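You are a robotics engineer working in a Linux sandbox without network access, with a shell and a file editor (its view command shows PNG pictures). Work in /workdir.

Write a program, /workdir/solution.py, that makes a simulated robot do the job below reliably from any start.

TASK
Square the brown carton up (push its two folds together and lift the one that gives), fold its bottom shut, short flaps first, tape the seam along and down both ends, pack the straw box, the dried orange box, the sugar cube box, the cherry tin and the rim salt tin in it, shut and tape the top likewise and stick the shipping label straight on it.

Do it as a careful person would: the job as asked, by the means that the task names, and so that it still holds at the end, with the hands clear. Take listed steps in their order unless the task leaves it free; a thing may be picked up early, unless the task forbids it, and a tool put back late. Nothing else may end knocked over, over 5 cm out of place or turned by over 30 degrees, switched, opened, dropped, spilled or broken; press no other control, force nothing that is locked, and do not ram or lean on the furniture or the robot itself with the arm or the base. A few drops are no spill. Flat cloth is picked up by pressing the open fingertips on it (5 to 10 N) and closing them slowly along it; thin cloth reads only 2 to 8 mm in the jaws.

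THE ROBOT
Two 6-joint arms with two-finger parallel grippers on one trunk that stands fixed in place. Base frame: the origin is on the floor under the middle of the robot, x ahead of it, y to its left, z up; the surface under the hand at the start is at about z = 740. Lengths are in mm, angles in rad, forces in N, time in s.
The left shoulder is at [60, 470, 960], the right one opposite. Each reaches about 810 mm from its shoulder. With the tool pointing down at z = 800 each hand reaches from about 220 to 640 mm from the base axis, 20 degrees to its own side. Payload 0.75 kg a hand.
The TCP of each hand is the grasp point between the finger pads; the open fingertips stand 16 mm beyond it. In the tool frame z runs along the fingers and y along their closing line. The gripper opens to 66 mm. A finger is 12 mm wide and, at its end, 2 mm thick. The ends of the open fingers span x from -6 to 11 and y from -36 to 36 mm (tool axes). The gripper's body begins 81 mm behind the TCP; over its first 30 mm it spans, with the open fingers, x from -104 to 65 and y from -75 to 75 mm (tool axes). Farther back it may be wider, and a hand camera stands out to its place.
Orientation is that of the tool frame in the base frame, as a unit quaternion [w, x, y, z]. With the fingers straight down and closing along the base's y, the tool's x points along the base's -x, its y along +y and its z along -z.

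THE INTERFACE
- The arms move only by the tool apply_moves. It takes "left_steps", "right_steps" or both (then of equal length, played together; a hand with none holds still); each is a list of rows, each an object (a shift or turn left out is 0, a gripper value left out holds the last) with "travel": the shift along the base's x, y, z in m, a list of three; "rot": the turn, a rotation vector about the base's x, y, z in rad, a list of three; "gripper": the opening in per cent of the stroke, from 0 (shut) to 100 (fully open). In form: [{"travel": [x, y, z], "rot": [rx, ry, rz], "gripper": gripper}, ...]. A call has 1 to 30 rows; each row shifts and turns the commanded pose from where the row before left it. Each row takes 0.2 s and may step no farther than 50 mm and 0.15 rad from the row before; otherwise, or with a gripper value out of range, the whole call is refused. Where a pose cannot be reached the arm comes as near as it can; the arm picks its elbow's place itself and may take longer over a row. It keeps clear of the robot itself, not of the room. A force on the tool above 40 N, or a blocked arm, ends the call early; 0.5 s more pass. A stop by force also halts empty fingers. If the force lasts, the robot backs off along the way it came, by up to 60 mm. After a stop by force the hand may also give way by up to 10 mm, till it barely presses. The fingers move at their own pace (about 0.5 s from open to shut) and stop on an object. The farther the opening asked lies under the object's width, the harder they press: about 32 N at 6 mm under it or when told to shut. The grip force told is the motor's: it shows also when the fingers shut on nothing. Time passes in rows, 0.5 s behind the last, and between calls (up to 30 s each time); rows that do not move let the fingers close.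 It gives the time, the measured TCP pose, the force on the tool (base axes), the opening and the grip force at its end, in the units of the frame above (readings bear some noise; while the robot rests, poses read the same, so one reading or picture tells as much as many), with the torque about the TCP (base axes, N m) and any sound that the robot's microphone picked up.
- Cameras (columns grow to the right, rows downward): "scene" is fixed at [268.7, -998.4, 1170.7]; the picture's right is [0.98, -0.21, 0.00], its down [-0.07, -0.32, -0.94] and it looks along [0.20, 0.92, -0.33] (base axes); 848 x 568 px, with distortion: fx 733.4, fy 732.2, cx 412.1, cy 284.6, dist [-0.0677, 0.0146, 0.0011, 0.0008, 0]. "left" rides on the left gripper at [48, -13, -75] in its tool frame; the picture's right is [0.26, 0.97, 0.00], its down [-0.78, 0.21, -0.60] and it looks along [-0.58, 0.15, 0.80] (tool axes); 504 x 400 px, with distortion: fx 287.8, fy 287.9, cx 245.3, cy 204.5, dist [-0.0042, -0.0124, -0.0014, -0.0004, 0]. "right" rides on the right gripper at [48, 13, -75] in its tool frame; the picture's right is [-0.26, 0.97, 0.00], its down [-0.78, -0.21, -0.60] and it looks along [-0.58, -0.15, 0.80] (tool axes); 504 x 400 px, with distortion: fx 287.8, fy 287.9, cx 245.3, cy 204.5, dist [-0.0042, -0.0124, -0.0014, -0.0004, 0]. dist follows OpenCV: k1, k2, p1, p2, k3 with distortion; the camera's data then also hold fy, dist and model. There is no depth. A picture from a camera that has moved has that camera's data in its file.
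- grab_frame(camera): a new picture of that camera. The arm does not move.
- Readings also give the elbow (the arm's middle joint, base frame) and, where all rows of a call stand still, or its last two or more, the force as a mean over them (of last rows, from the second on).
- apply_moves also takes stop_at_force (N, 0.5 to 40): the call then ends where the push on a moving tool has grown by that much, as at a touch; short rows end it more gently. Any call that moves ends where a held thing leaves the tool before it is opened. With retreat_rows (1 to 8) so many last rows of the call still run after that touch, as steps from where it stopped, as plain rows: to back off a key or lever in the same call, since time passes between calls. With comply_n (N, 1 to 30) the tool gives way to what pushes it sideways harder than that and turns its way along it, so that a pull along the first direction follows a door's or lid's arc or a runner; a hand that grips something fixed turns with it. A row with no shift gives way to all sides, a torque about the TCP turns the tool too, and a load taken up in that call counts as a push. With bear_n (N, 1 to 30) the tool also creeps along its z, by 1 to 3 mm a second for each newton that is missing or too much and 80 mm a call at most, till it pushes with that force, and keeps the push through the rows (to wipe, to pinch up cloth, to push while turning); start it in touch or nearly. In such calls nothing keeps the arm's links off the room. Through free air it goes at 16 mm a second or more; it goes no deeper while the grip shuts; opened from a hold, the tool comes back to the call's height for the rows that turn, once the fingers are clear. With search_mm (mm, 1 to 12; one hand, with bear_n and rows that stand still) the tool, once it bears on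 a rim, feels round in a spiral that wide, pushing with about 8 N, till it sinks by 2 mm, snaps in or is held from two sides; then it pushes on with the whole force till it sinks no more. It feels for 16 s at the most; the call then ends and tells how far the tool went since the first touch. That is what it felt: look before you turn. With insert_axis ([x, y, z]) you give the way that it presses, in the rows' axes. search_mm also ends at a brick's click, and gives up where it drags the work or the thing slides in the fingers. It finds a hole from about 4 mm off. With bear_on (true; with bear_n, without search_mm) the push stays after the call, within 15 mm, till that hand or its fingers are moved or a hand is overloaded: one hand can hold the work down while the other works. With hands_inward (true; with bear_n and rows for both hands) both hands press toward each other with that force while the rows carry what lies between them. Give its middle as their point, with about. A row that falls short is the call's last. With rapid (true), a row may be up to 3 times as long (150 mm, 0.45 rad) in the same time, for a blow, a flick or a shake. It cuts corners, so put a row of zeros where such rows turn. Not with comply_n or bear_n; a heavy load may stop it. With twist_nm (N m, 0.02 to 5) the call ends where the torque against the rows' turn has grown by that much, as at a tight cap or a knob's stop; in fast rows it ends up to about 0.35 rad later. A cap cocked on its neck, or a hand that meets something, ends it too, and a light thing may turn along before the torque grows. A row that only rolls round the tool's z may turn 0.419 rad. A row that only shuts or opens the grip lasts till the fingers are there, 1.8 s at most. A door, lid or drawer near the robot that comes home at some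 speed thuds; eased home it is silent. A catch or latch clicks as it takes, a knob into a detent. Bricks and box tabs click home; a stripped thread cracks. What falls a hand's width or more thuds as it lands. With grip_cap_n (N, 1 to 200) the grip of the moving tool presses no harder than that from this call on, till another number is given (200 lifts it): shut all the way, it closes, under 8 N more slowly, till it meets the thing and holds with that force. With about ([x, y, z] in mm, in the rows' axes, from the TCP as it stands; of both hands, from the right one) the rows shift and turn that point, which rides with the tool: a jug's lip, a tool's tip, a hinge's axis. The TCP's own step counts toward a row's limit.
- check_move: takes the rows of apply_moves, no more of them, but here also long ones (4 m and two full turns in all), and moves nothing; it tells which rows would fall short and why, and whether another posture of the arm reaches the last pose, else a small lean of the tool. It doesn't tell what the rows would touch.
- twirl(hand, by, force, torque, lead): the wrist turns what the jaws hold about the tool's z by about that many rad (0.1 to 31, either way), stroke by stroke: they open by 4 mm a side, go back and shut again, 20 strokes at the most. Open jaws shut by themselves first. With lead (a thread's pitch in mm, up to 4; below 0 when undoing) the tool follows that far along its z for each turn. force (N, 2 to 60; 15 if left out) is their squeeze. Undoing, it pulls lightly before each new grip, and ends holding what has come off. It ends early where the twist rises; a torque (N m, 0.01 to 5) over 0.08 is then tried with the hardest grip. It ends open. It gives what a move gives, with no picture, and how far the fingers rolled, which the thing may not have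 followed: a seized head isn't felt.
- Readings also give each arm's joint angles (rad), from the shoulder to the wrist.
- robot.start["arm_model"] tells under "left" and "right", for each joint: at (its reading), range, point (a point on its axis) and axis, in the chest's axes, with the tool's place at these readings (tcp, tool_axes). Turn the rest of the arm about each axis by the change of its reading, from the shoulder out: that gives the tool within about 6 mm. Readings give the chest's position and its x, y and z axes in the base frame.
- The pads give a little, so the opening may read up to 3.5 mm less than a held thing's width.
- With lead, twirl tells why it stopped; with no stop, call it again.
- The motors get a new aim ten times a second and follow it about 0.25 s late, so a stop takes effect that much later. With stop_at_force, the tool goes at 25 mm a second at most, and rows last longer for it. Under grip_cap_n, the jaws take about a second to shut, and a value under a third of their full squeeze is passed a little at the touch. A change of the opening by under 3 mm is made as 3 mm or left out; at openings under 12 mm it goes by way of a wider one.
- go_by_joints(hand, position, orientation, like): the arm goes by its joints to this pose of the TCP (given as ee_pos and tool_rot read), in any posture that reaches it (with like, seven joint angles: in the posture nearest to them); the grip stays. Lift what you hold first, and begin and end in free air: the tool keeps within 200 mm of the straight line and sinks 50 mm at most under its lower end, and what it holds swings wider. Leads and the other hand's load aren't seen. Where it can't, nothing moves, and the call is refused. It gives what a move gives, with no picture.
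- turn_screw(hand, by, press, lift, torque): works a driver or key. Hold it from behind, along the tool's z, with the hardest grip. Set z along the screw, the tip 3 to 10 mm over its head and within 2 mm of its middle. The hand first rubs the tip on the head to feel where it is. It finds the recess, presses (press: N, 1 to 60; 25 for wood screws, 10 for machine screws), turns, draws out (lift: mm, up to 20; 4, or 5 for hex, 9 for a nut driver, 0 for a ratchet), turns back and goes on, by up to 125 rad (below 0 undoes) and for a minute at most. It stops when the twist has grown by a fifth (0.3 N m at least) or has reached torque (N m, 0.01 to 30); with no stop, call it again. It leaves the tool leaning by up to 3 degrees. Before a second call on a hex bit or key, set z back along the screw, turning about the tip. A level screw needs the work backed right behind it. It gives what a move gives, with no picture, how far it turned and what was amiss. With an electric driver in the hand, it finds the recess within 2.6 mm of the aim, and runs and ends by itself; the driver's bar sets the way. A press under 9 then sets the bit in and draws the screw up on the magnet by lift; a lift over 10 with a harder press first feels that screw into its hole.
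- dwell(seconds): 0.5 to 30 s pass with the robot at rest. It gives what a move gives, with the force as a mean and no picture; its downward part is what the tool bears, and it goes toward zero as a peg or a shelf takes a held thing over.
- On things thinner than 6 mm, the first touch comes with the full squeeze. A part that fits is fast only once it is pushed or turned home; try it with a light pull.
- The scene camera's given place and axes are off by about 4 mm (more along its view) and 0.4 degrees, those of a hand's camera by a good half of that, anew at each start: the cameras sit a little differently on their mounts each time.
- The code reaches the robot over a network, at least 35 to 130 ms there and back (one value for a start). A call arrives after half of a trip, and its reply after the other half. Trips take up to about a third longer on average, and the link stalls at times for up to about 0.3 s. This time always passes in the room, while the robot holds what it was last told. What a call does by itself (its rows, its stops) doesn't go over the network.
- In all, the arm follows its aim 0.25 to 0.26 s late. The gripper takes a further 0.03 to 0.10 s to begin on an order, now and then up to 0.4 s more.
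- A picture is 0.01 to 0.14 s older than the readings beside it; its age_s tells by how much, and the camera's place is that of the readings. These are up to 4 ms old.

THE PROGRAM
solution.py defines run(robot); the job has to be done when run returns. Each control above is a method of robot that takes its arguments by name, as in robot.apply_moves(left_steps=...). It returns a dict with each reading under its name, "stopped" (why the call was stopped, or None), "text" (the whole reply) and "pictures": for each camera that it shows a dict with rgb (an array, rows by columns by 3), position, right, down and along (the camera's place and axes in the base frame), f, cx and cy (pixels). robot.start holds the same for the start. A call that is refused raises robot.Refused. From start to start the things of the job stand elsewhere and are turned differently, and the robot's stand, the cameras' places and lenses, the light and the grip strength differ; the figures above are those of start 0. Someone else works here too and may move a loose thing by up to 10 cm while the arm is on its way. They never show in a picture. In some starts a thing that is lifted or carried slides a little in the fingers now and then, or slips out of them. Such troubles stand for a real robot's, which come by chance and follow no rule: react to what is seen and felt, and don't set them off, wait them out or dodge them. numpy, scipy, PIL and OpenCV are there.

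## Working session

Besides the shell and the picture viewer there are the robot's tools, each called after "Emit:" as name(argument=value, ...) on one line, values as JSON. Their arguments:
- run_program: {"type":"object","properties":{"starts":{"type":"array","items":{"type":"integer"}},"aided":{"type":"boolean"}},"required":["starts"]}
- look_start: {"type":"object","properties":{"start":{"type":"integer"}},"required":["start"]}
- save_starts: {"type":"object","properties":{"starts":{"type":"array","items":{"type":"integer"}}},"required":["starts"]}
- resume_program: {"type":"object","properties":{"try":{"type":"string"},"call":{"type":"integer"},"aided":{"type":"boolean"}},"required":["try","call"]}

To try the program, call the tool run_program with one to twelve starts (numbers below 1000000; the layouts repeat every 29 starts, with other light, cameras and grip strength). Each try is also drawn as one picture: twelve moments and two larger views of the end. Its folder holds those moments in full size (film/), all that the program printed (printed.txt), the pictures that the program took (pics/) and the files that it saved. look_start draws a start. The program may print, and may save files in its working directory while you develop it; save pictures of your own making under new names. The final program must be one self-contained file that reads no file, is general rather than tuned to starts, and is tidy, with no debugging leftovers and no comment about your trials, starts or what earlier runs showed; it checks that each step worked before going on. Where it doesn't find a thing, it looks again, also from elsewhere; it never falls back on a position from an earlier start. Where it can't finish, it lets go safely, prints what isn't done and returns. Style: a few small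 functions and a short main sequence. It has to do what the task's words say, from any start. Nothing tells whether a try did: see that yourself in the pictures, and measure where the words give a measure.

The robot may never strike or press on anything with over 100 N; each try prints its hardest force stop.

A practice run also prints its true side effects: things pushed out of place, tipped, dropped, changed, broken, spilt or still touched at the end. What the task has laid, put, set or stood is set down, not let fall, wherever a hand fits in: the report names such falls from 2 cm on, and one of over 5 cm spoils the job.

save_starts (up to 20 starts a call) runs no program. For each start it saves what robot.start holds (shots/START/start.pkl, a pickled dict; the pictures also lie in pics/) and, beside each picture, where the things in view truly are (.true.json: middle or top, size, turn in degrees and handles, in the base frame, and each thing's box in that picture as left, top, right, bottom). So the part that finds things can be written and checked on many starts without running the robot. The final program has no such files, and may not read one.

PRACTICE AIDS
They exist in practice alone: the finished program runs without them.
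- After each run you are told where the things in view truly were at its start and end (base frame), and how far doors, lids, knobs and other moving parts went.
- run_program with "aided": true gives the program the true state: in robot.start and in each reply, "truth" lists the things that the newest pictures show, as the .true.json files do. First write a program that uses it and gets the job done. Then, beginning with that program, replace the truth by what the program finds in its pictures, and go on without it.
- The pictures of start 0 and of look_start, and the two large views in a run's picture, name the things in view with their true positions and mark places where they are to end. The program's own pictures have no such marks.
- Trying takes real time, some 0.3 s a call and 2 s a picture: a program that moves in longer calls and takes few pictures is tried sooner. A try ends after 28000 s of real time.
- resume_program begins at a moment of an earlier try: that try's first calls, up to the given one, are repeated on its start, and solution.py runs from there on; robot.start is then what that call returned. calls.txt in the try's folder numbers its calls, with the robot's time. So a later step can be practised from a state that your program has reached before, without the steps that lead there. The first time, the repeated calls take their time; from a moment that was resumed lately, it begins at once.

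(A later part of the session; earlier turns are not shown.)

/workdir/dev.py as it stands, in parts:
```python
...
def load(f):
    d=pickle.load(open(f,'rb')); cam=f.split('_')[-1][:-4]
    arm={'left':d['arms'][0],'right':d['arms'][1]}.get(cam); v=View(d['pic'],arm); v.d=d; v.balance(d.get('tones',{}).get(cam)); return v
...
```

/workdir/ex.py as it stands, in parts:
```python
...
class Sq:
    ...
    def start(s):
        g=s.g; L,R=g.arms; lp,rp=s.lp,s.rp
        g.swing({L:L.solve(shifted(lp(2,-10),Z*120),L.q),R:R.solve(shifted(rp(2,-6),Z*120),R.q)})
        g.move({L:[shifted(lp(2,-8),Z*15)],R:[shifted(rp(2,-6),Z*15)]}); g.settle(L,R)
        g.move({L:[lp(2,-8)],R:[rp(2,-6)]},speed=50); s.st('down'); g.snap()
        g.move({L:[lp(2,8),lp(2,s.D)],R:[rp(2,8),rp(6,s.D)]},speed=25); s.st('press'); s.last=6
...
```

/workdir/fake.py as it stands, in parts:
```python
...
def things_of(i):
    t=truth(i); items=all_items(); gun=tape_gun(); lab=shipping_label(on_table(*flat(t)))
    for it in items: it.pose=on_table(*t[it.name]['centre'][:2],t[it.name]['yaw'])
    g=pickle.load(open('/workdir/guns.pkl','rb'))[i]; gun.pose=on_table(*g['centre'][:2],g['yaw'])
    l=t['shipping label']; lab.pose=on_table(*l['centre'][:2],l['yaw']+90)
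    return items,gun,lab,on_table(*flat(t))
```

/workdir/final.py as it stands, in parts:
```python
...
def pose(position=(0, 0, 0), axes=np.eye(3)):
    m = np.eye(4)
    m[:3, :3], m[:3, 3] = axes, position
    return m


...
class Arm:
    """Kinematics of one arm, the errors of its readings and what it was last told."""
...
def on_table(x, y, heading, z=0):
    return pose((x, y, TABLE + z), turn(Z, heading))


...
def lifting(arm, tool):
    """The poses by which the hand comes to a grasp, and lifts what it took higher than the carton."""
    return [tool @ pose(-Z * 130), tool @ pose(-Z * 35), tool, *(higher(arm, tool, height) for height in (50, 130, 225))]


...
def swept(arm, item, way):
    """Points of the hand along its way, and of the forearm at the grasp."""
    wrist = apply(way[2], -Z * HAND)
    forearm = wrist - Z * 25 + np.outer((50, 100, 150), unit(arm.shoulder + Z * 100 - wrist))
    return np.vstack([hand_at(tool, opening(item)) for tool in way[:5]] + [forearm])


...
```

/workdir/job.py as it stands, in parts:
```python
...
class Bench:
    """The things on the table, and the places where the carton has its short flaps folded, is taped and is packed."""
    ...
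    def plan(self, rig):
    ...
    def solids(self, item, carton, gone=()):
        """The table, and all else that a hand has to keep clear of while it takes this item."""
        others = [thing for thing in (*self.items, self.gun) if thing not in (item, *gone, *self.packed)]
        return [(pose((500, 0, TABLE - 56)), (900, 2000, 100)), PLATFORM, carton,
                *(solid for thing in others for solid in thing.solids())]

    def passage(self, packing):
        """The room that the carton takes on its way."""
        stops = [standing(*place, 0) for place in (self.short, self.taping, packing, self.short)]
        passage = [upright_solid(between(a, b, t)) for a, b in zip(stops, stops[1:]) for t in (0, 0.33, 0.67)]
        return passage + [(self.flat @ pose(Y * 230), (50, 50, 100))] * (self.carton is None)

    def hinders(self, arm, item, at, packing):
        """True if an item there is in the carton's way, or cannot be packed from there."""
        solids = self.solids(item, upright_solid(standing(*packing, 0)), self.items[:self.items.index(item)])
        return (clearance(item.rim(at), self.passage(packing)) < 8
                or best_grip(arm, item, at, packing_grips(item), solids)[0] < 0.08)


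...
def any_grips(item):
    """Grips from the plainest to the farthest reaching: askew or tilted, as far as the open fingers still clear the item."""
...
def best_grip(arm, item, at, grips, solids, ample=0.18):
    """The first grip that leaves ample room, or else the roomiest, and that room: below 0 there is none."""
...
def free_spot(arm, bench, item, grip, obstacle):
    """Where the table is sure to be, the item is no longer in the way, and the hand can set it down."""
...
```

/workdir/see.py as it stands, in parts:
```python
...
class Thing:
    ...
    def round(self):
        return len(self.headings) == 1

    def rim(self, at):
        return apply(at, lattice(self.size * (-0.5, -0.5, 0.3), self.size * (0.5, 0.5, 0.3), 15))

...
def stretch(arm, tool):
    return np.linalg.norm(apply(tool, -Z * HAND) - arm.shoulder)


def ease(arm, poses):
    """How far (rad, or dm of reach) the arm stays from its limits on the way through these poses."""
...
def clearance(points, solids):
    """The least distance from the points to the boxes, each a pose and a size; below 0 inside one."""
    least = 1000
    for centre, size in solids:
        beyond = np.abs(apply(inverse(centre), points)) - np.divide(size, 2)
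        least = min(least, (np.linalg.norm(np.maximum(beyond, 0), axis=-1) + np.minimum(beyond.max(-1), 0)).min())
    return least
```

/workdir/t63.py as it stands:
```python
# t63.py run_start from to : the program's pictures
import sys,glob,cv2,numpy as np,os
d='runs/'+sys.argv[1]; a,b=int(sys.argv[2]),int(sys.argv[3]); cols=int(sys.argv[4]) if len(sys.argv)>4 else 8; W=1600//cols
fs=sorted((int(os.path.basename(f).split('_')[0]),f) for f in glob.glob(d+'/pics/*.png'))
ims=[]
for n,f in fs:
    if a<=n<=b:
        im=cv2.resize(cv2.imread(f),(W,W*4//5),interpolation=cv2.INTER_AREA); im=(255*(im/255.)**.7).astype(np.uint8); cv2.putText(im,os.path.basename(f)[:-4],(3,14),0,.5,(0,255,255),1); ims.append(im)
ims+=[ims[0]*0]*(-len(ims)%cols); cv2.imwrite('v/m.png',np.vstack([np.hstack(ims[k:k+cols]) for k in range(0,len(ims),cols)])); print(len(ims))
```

View /workdir/v/m.png

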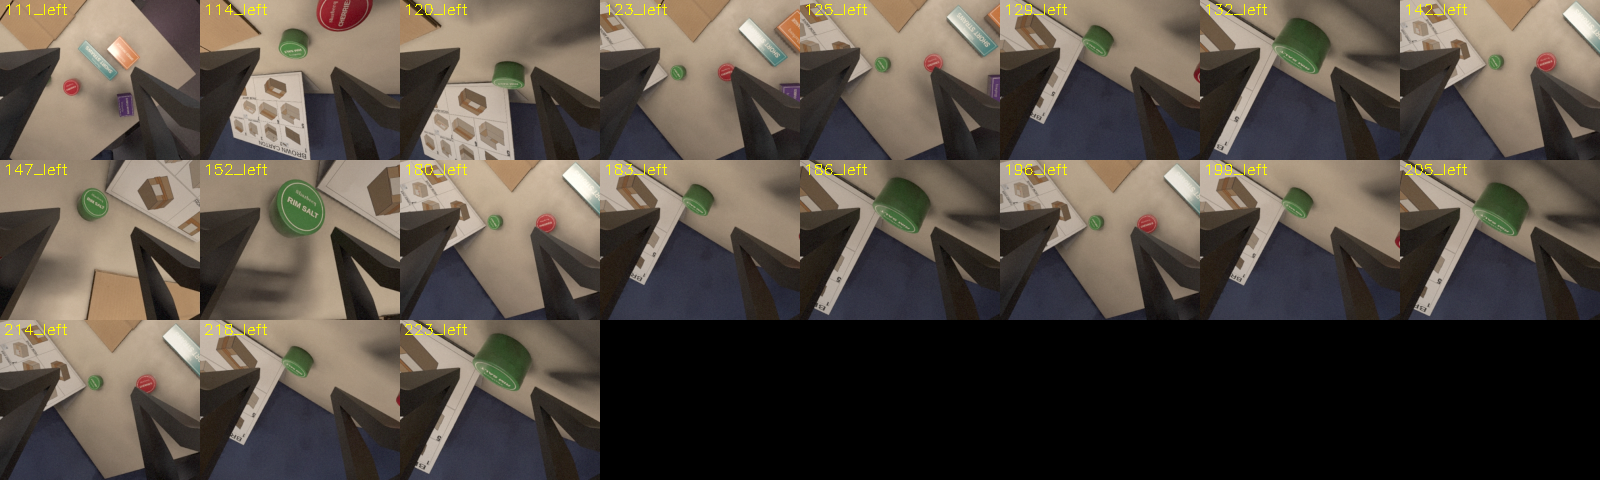

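```bash
cd /workdir && cat > t67.py <<'E'
from fake import *
import job
from job import *
class R: pass
g=R(); g.left,g.right=Arm('left',1),Arm('right',-1)
b=Bench.__new__(Bench); b.items,b.gun,b.label,b.flat=things_of(0); b.plan(g)
b.items[0].pose=on_table(474,300,1)
it=b.items[4]; arm=g.left; obstacle=(b.flat,(274,410,20))
print(b.short,b.taping,b.packing)
for x,y in (722,182),(726,182),(730,182),(740,182),(750,150),(760,250):
    it.pose=on_table(x,y,0); S=b.solids(it,obstacle); G=any_grips(it)
    room,grip=best_grip(arm,it,it.pose,G,S); way=lifting(arm,it.pose@grip)
    print(x,y,'room',round(room,3),'stretch',[round(stretch(arm,t)) for t in way],'z',np.round(grip[:3,2],2),'clear',round(clearance(swept(arm,it,way),S),1),'hinders',b.hinders(arm,it,it.pose,b.packing),'passage',round(clearance(it.rim(it.pose),b.passage(b.packing))))
    if x==726:
        opts=[]
        for k in G:
            w=lifting(arm,it.pose@k); e=ease(arm,w)
            if e>0: opts.append((round(e,3),round(clearance(swept(arm,it,w),S)/40,3),round(clearance(swept(arm,it,w),S[:1])/40,3),np.round(k[:3,2],2).tolist(),np.round(k[:3,1],2).tolist()))
        for o in sorted(opts,reverse=True)[:16]: print('   ',o)
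    try: print('   spot',np.round(free_spot(arm,b,it,grip,obstacle)[:3,3]))
    except Failed as e: print('  ',e)
E
OMP_NUM_THREADS=1 python3 t67.py; grep -n "stopped\|force" runs/116_start231/calls.txt | head; python3 - <<'E'
L=open('/workdir/runs/116_start231/calls.txt').read().split('\n'); print(len(L), L[100:104])
E
```

```text
taping (np.float64(415.0), -70, 60) 0.25
(np.float64(415.0), -30, 3) (np.float64(415.0), -70, 60) (np.float64(415.0), np.float64(30.45478048328181), 85)
722 182 room 0.114 stretch [465, 539, 568, 564, 567, 584] z [ 0.65 -0.45 -0.61] clear 4.6 hinders True passage 153
   spot [540. 220. 740.]
726 182 room 0.102 stretch [469, 543, 572, 568, 570, 588] z [ 0.65 -0.45 -0.61] clear 4.6 hinders True passage 157
    (np.float64(0.102), np.float64(0.114), np.float64(0.114), [0.65, -0.45, -0.61], [0.33, 0.89, -0.31])
    (np.float64(0.09), np.float64(0.114), np.float64(0.114), [0.77, -0.2, -0.61], [0.0, 0.95, -0.31])
    (np.float64(0.086), np.float64(0.041), np.float64(0.077), [0.77, -0.2, -0.61], [-0.0, -0.95, 0.31])
    (np.float64(0.082), np.float64(0.077), np.float64(0.077), [0.79, -0.08, -0.61], [-0.33, -0.89, -0.31])
    (np.float64(0.079), np.float64(-0.359), np.float64(0.229), [0.59, -0.49, -0.64], [-0.64, -0.77, 0.0])
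    (np.float64(0.071), np.float64(0.114), np.float64(0.114), [0.79, -0.08, -0.61], [0.33, 0.89, 0.31])
    (np.float64(0.069), np.float64(0.374), np.float64(0.374), [0.59, -0.49, -0.64], [0.64, 0.77, 0.0])
    (np.float64(0.05), np.float64(0.114), np.float64(0.114), [0.56, -0.56, -0.61], [0.82, 0.48, 0.31])
    (np.float64(0.049), np.float64(-0.002), np.float64(0.077), [0.56, -0.56, -0.61], [-0.82, -0.48, -0.31])
    (np.float64(0.033), np.float64(0.125), np.float64(0.229), [0.77, -0.0, -0.64], [-0.0, -1.0, 0.0])
    (np.float64(0.022), np.float64(0.374), np.float64(0.374), [0.77, 0.0, -0.64], [0.0, 1.0, 0.0])
    (np.float64(0.018), np.float64(0.11), np.float64(0.11), [0.57, -0.25, -0.78], [-0.0, -0.95, 0.31])
    (np.float64(0.01), np.float64(0.09), np.float64(0.11), [0.6, -0.17, -0.78], [-0.61, -0.73, -0.31])
   spot [540. 220. 740.]
730 182 room 0.086 stretch [469, 544, 574, 569, 572, 589] z [ 0.77 -0.2  -0.61] clear 4.6 hinders True passage 161
   spot [400. 220. 740.]
740 182 room 0.048 stretch [477, 553, 583, 578, 581, 592] z [ 0.77 -0.2  -0.61] clear 4.6 hinders True passage 171
   spot [400. 220. 740.]
750 150 room -1 stretch [769, 759, 757, 592, 592, 592] z [ 0. -0. -1.] clear 16.0 hinders True passage 175
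   spot [540. 220. 740.]
760 250 room 0.077 stretch [469, 545, 575, 570, 572, 589] z [ 0.71 -0.34 -0.61] clear 3.1 hinders True passage 216
   there is no room for the rim salt tin
696 ['101 192.3 s apply_moves', '102 193.1 s apply_moves', '103 194.9 s apply_moves', '104 197.4 s go_by_joints']
```

```bash
cd /workdir && python3 - <<'E'
import pickle
d=pickle.load(open('shots/0/start.pkl','rb')); m=d['arm_model']['left']
js=m['joints'] if isinstance(m,dict) and 'joints' in m else m
print([j['range'] for j in js] if isinstance(js,list) else js)
E
grep -n "^HIGH" core_old.py core_085.py core_097.py; grep -h "out of reach" runs/09[4-9]*/log.txt runs/1*/log.txt | cut -c1-200 | head -8; python3 t63.py 116_start231 88 260 8
```

```text
{'at': [0.70878, 0.1487, 0.0, 1.61373, -0.00175, 1.38754, 0.70791], 'range': [[-3.05433, 3.05433], [-1.81514, 1.22173], [0.0, 0.0], [0.03491, 3.10669], [-3.05433, 3.05433], [-1.8326, 2.19911], [-3.05433, 3.05433]], 'point': [[60.0, 470.0, -48.0], [60.0, 470.0, 0.0], [60.0, 470.0, 0.0], [138.4, 402.7, 287.9], [287.5, 274.9, 249.8], [362.0, 211.0, 230.7], [361.5, 211.7, 126.0]], 'axis': [[0.0, 0.0, -1.0], [0.6509, 0.7591, 0.0], [0.0, 0.0, 0.0], [0.6509, 0.7591, 0.0], [-0.7453, 0.639, 0.1905], [0.6512, 0.7589, 0.0016], [0.0053, -0.0067, 1.0]], 'slides': [False, False, False, False, False, False, False], 'tcp': [361.0, 212.4, 31.0], 'tool_axes': [[-1.0, 0.0005, 0.0045], [0.0005, 1.0, 0.0067], [-0.0045, 0.0067, -1.0]]}
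core_old.py:83:HIGH = vec(3.054, 1.222, 3.107, 3.054, 2.199, 3.054)
core_085.py:91:HIGH = vec(3.054, 1.222, 3.107, 3.054, 2.199, 3.054)
core_097.py:102:HIGH = vec(3.054, 1.222, 3.107, 3.054, 2.199, 3.054)
  #280 >> ['left hand out of reach, approached as far as the arm can: row 18 (row 18: the arm is stretched; short by 4.0 mm and 0.035 rad)']
Trying again, as a move was cut short (out of reach).
  #199 >> ["left hand out of reach, approached as far as the arm can: row 1 (row 1: the arm can't take that pose from this posture; short by 0.0 mm and 0.052 rad)"]
Trying again, as a move was cut short (out of reach).
  #409 >> ["left hand out of reach, approached as far as the arm can: row 1 (row 1: the arm would meet the robot's body; short by 3.0 mm and 0.017 rad)"]
Trying again, as a move was cut short (out of reach).
  #450 >> ["left hand out of reach, approached as far as the arm can: row 2 (row 2: the arm would meet the robot's body; short by 10.0 mm and 0.0 rad)"]
Trying again, as a move was cut short (out of reach).
24
```

View /workdir/v/m.png

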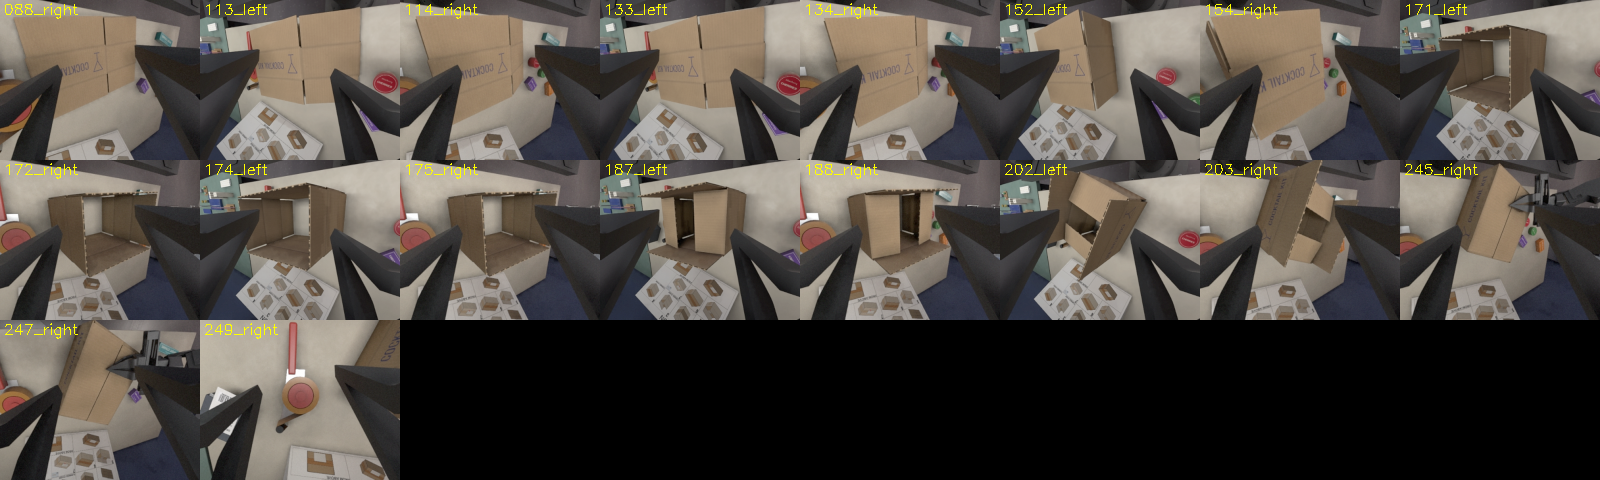

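```bash
cd /workdir && cmp solution.py final_116.py && echo same && cat t65.py && cat t66.py && cat t64.py && ls runs | grep ^116
```

```text
same
# t65.py run : right end enlarged with stretched colour (last check of bottom and of top); contents; label
import sys,glob,cv2,numpy as np,os
def sheet(rows,cols,name):
    rows=rows+[rows[0]*0]*(-len(rows)%cols); cv2.imwrite(name,np.vstack([np.hstack(rows[k:k+cols]) for k in range(0,len(rows),cols)]))
ends,labels=[],[]
for d in sorted(glob.glob(f'runs/{sys.argv[1]}_start*')):
    fs=sorted((int(os.path.basename(f).split('_')[0]),f) for f in glob.glob(d+'/pics/*.png') if 'scene' not in f)
    found=[]
    for i in range(3,len(fs)):
        n=[fs[i-k][0] for k in (3,2,1,0)]; c=[fs[i-k][1].split('_')[-1][0] for k in (3,2,1,0)]
        if c==list('lrrl') and n[1]-n[0]==1 and n[2]-n[1]<=4 and 2<n[3]-n[2]<=5: found.append(fs[i-1])
    keep=[f for f,g in zip(found,found[1:]+[(9999,)]) if g[0]-f[0]>200]
    for n,f in keep:
        im=cv2.resize(cv2.getRectSubPix(cv2.imread(f),(130,130),(235,170)),(260,260),interpolation=cv2.INTER_CUBIC)
        lab=cv2.cvtColor(cv2.GaussianBlur((255*(im/255.)**.55).astype(np.uint8),(0,0),2),cv2.COLOR_BGR2LAB).astype(np.float32)
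        mid=np.median(lab[110:190,110:190].reshape(-1,3),0); lab[...,1:]=(lab[...,1:]-mid[1:])*5+128+8
        im=cv2.cvtColor(np.clip(lab,0,255).astype(np.uint8),cv2.COLOR_LAB2BGR)
        cv2.putText(im,d.split('start')[1]+' '+str(n),(3,16),0,.6,(0,255,255),2); ends.append(im)
    im=cv2.resize(cv2.imread(fs[-1][1]),(400,318),interpolation=cv2.INTER_AREA); im=(255*(im/255.)**.7).astype(np.uint8)
    cv2.putText(im,d.split('start')[1]+' '+str(fs[-1][0]),(3,16),0,.6,(0,255,255),2); labels.append(im)
sheet(ends,6,'v/ends.png'); sheet(labels,4,'v/labels.png'); print(len(ends))
# t66.py run : the last look into the open carton
import sys,glob,cv2,numpy as np,os,json
ims=[]
for d in sorted(glob.glob(f'runs/{sys.argv[1]}_start*')):
    fs=sorted((int(os.path.basename(f).split('_')[0]),f) for f in glob.glob(d+'/pics/*_left.png'))
    best=None
    for n,f in fs:
        im=cv2.imread(f); hsv=cv2.cvtColor(cv2.GaussianBlur(im,(0,0),1),cv2.COLOR_BGR2HSV); h,s,v=hsv[30:260,120:400].transpose(2,0,1).astype(int)
        j=json.load(open(f[:-4]+'.json')); p=j['position']
        card=((h>8)&(h<20)&(s>60)).mean(); green=((h>45)&(h<78)&(s>60)&(v>30)).sum(); purple=((h>120)&(h<150)&(s>50)&(v>30)).sum()
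        if card>.3 and green>120 and purple>120 and abs(p[2]-1123)<25 and p[1]>-20: best=n,im
    n,im=best; im=cv2.resize(im[0:300,80:440],(400,333)); im=(255*(im/255.)**.7).astype(np.uint8)
    cv2.putText(im,d.split('start')[1]+' '+str(n),(3,16),0,.6,(0,255,255),2); ims.append(im)
ims+=[ims[0]*0]*(-len(ims)%4); cv2.imwrite('v/in.png',np.vstack([np.hstack(ims[k:k+4]) for k in range(0,len(ims),4)]))
# t64.py run [starts]: the tape-check pictures of the ends (found by camera pose)
import sys,glob,cv2,numpy as np,os,json
rows=[]
for d in sorted(glob.glob(f'runs/{sys.argv[1]}_start*')):
    if sys.argv[2:] and d.split('start')[1] not in sys.argv[2:]: continue
    fs=sorted((int(os.path.basename(f).split('_')[0]),f) for f in glob.glob(d+'/pics/*.png') if 'scene' not in f)
    for i in range(3,len(fs)):
        n=[fs[i-k][0] for k in (3,2,1,0)]; c=[fs[i-k][1].split('_')[-1][0] for k in (3,2,1,0)]
        if c==list('lrrl') and n[1]-n[0]==1 and n[2]-n[1]<=4 and 2<n[3]-n[2]<=5:
            for k,cc in((1,(170,130)),(0,(240,150))):
                im=cv2.imread(fs[i-k][1]); im=cv2.resize(cv2.getRectSubPix(im,(280,280),cc),(200,200),interpolation=cv2.INTER_AREA); im=(255*(im/255.)**.6).astype(np.uint8)
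                cv2.putText(im,d.split('start')[1]+' '+str(fs[i-k][0]),(3,14),0,.5,(0,255,255),1); rows.append(im)
rows+=[rows[0]*0]*(-len(rows)%8); cv2.imwrite('v/m.png',np.vstack([np.hstack(rows[k:k+8]) for k in range(0,len(rows),8)])); print(len(rows))
116_start224
116_start225
116_start226
116_start227
116_start228
116_start229
116_start230
116_start231
116_start232
116_start233
116_start234
116_start235
```

```bash
cd /workdir && sed -i 's/    n,im=best; im=cv2/    if best is None: continue\n    n,im=best; im=cv2/' t66.py && python3 t65.py 116; python3 t66.py 116; python3 t64.py 116
```

```text
22
56
```

View /workdir/v/ends.png

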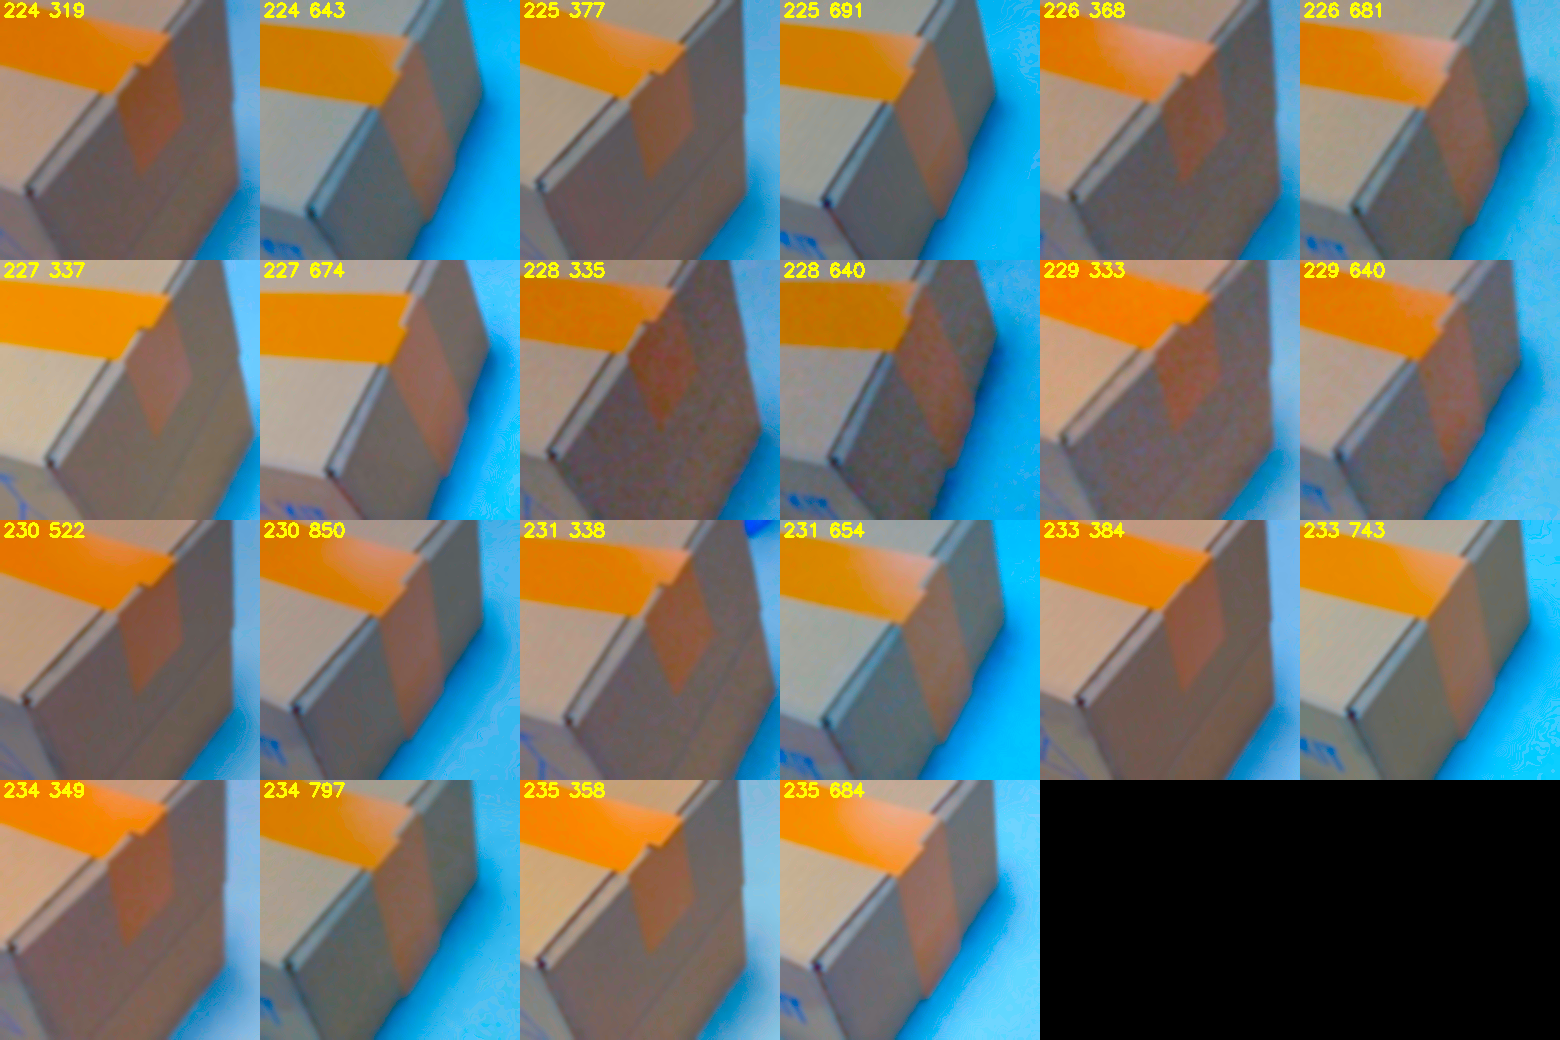

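View /workdir/v/labels.png

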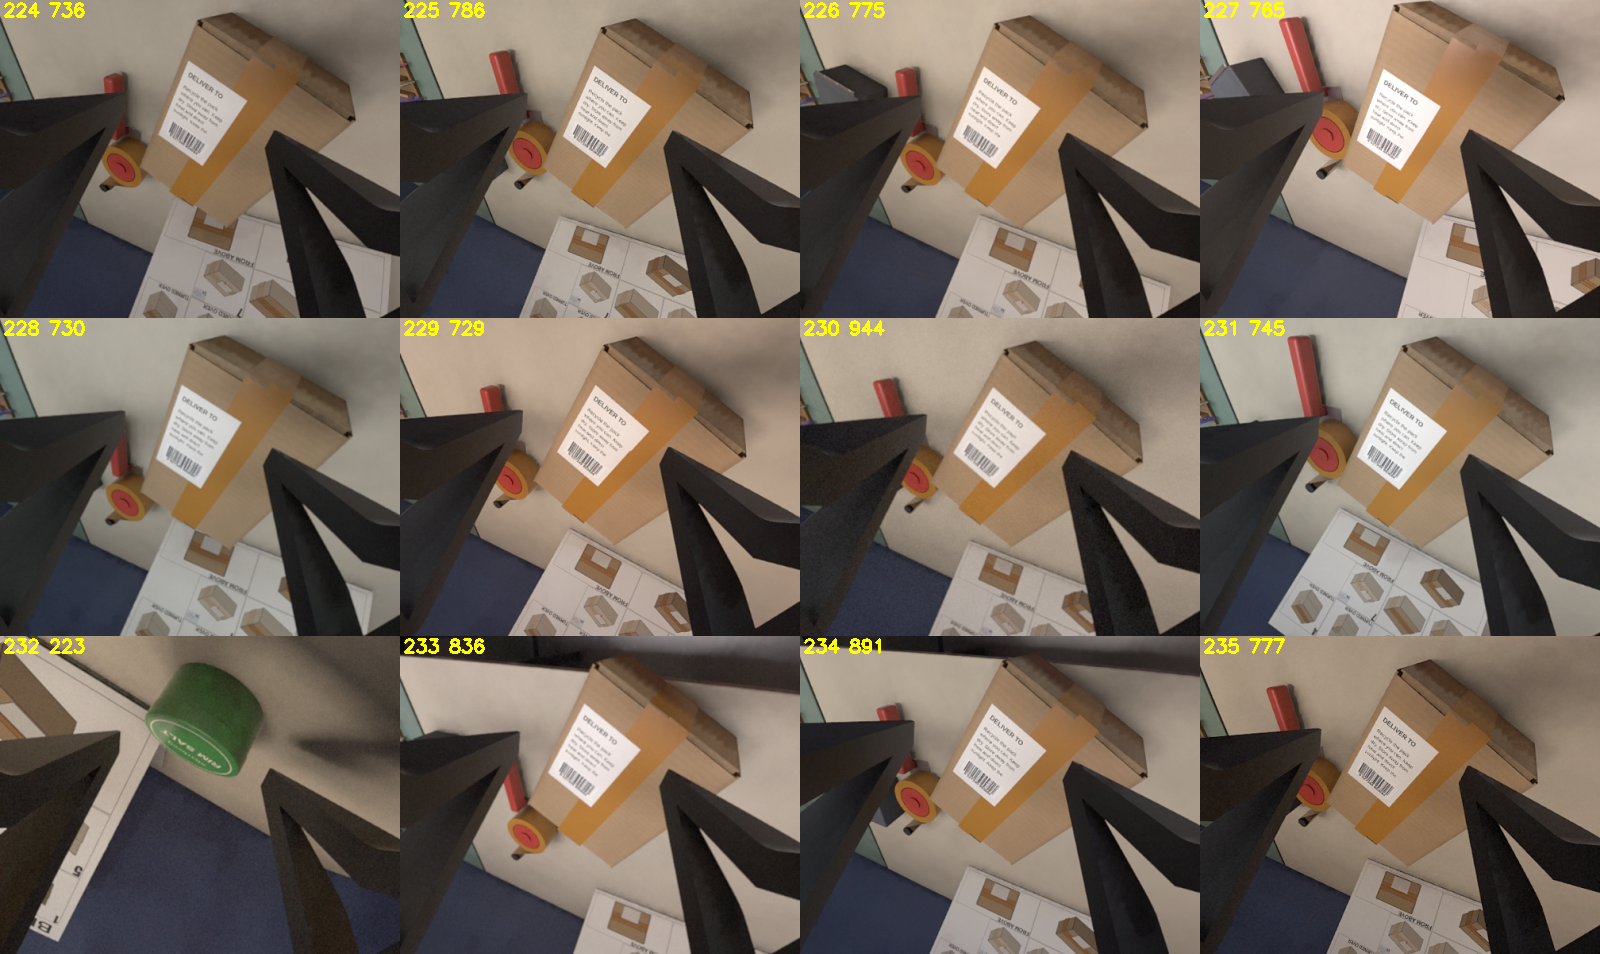

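View /workdir/v/in.png

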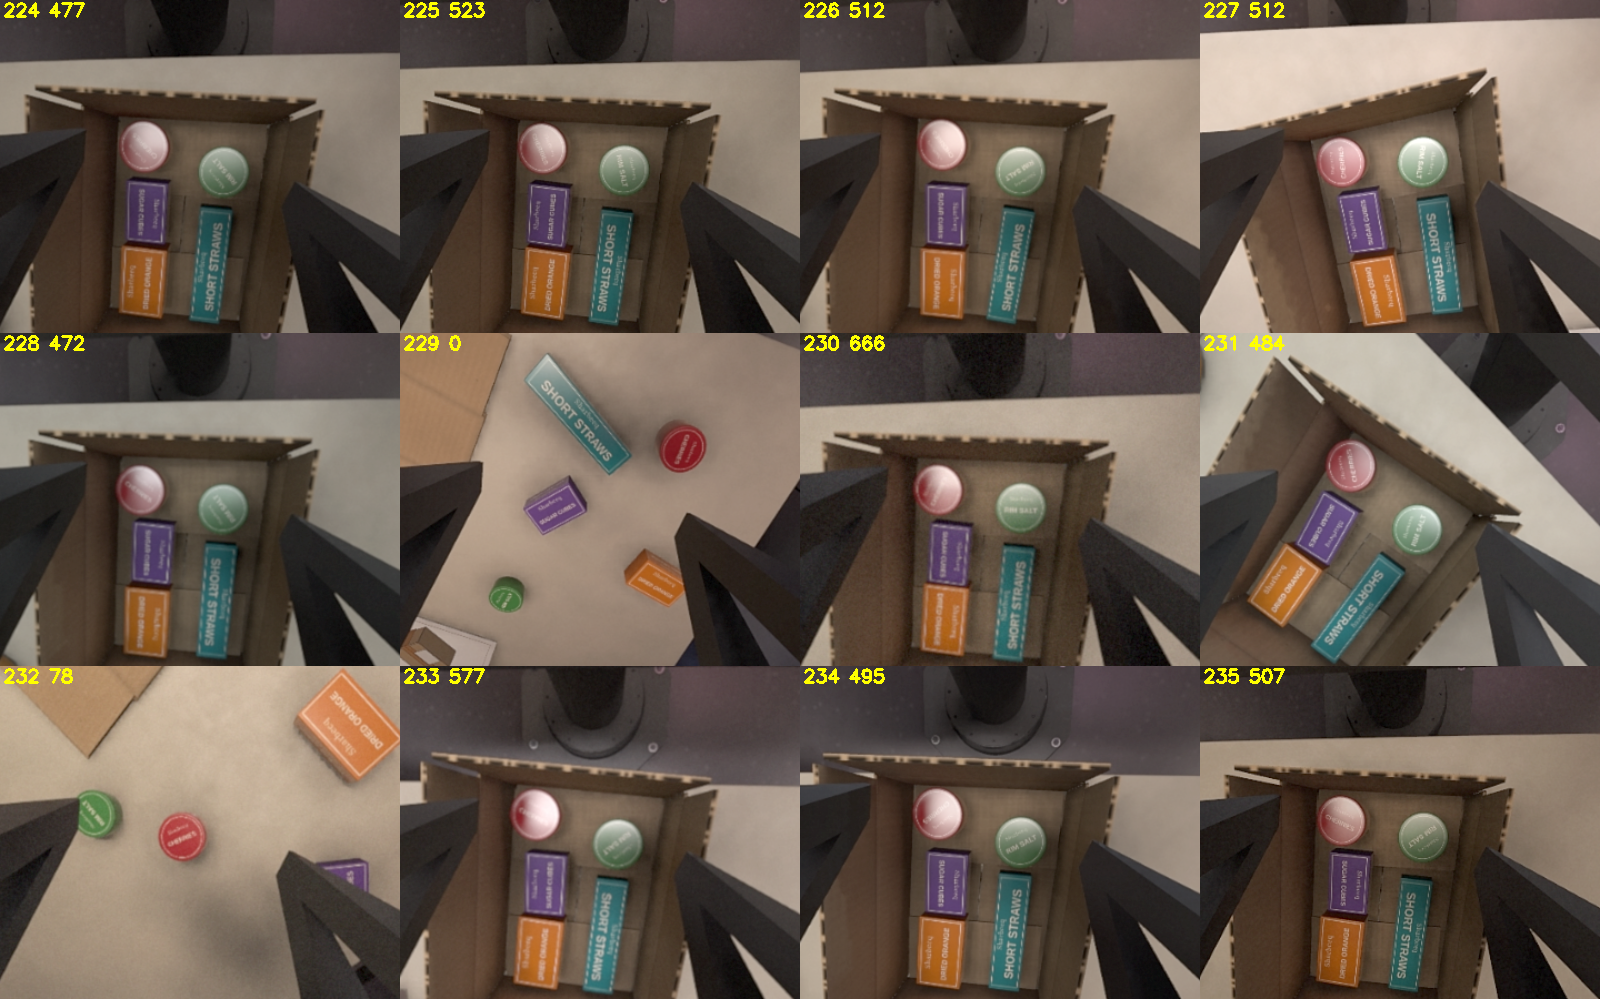

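View /workdir/v/m.png

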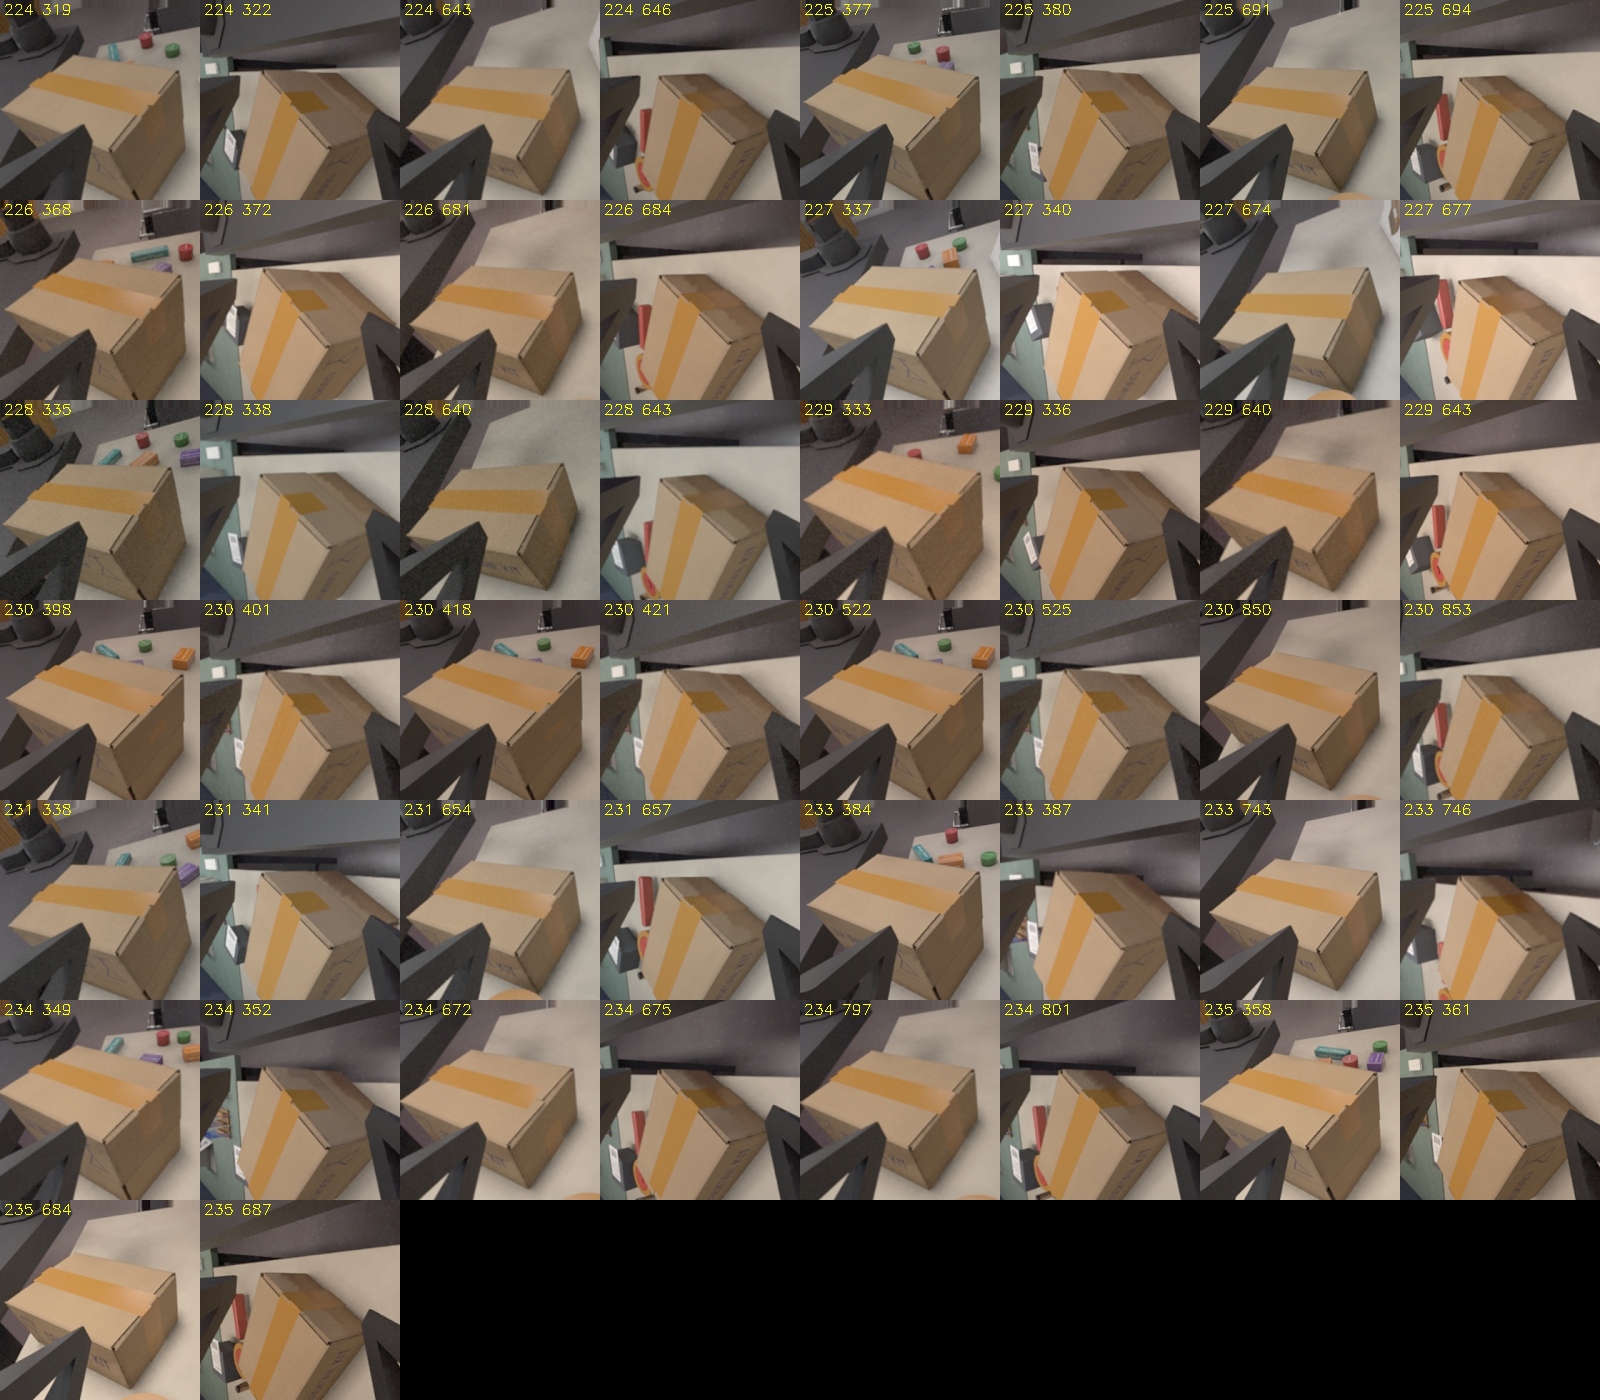

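```bash
cd /workdir && ls runs/116_start229/pics | awk -F_ '$1>400 && $1<520' | tr '\n' ' '; echo; cat t63.py; cat t67.py; cat runs/116_start232/printed.txt; cat runs/116_start229/printed.txt
```

```text
403_left.json 403_left.png 407_left.json 407_left.png 410_left.json 410_left.png 412_left.json 412_left.png 415_left.json 415_left.png 420_left.json 420_left.png 435_left.json 435_left.png 438_left.json 438_left.png 440_left.json 440_left.png 456_left.json 456_left.png 459_left.json 459_left.png 464_left.json 464_left.png 478_left.json 478_left.png 480_left.json 480_left.png 481_right.json 481_right.png 494_left.json 494_left.png 495_right.json 495_right.png 506_left.json 506_left.png 507_right.json 507_right.png 519_left.json 519_left.png 
# t63.py run_start from to : the program's pictures
import sys,glob,cv2,numpy as np,os
d='runs/'+sys.argv[1]; a,b=int(sys.argv[2]),int(sys.argv[3]); cols=int(sys.argv[4]) if len(sys.argv)>4 else 8; W=1600//cols
fs=sorted((int(os.path.basename(f).split('_')[0]),f) for f in glob.glob(d+'/pics/*.png'))
ims=[]
for n,f in fs:
    if a<=n<=b:
        im=cv2.resize(cv2.imread(f),(W,W*4//5),interpolation=cv2.INTER_AREA); im=(255*(im/255.)**.7).astype(np.uint8); cv2.putText(im,os.path.basename(f)[:-4],(3,14),0,.5,(0,255,255),1); ims.append(im)
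ims+=[ims[0]*0]*(-len(ims)%cols); cv2.imwrite('v/m.png',np.vstack([np.hstack(ims[k:k+cols]) for k in range(0,len(ims),cols)])); print(len(ims))
from fake import *
import job
from job import *
class R: pass
g=R(); g.left,g.right=Arm('left',1),Arm('right',-1)
b=Bench.__new__(Bench); b.items,b.gun,b.label,b.flat=things_of(0); b.plan(g)
b.items[0].pose=on_table(474,300,1)
it=b.items[4]; arm=g.left; obstacle=(b.flat,(274,410,20))
print(b.short,b.taping,b.packing)
for x,y in (722,182),(726,182),(730,182),(740,182),(750,150),(760,250):
    it.pose=on_table(x,y,0); S=b.solids(it,obstacle); G=any_grips(it)
    room,grip=best_grip(arm,it,it.pose,G,S); way=lifting(arm,it.pose@grip)
    print(x,y,'room',round(room,3),'stretch',[round(stretch(arm,t)) for t in way],'z',np.round(grip[:3,2],2),'clear',round(clearance(swept(arm,it,way),S),1),'hinders',b.hinders(arm,it,it.pose,b.packing),'passage',round(clearance(it.rim(it.pose),b.passage(b.packing))))
    if x==726:
        opts=[]
        for k in G:
            w=lifting(arm,it.pose@k); e=ease(arm,w)
            if e>0: opts.append((round(e,3),round(clearance(swept(arm,it,w),S)/40,3),round(clearance(swept(arm,it,w),S[:1])/40,3),np.round(k[:3,2],2).tolist(),np.round(k[:3,1],2).tolist()))
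        for o in sorted(opts,reverse=True)[:16]: print('   ',o)
    try: print('   spot',np.round(free_spot(arm,b,it,grip,obstacle)[:3,3]))
    except Failed as e: print('  ',e)
Trying again, as the rim salt tin seems to have been moved.
Trying again, as the left arm cannot reach [728. 186. 765.].
Trying again, as there is no room for the rim salt tin.
Trying again, as the left arm cannot reach [726. 182. 765.].
Trying again, as the left arm cannot reach [726. 182. 765.].
Stopped, as the left arm cannot reach [727. 182. 765.]. Not done: clearing the carton's way; squaring the carton up; shutting and taping the bottom; turning the carton upright; packing the five things; shutting and taping the top; sticking the label on.
Trying again, as the sugar cube box seems to have been moved.
The carton is packed, taped and labelled.
```

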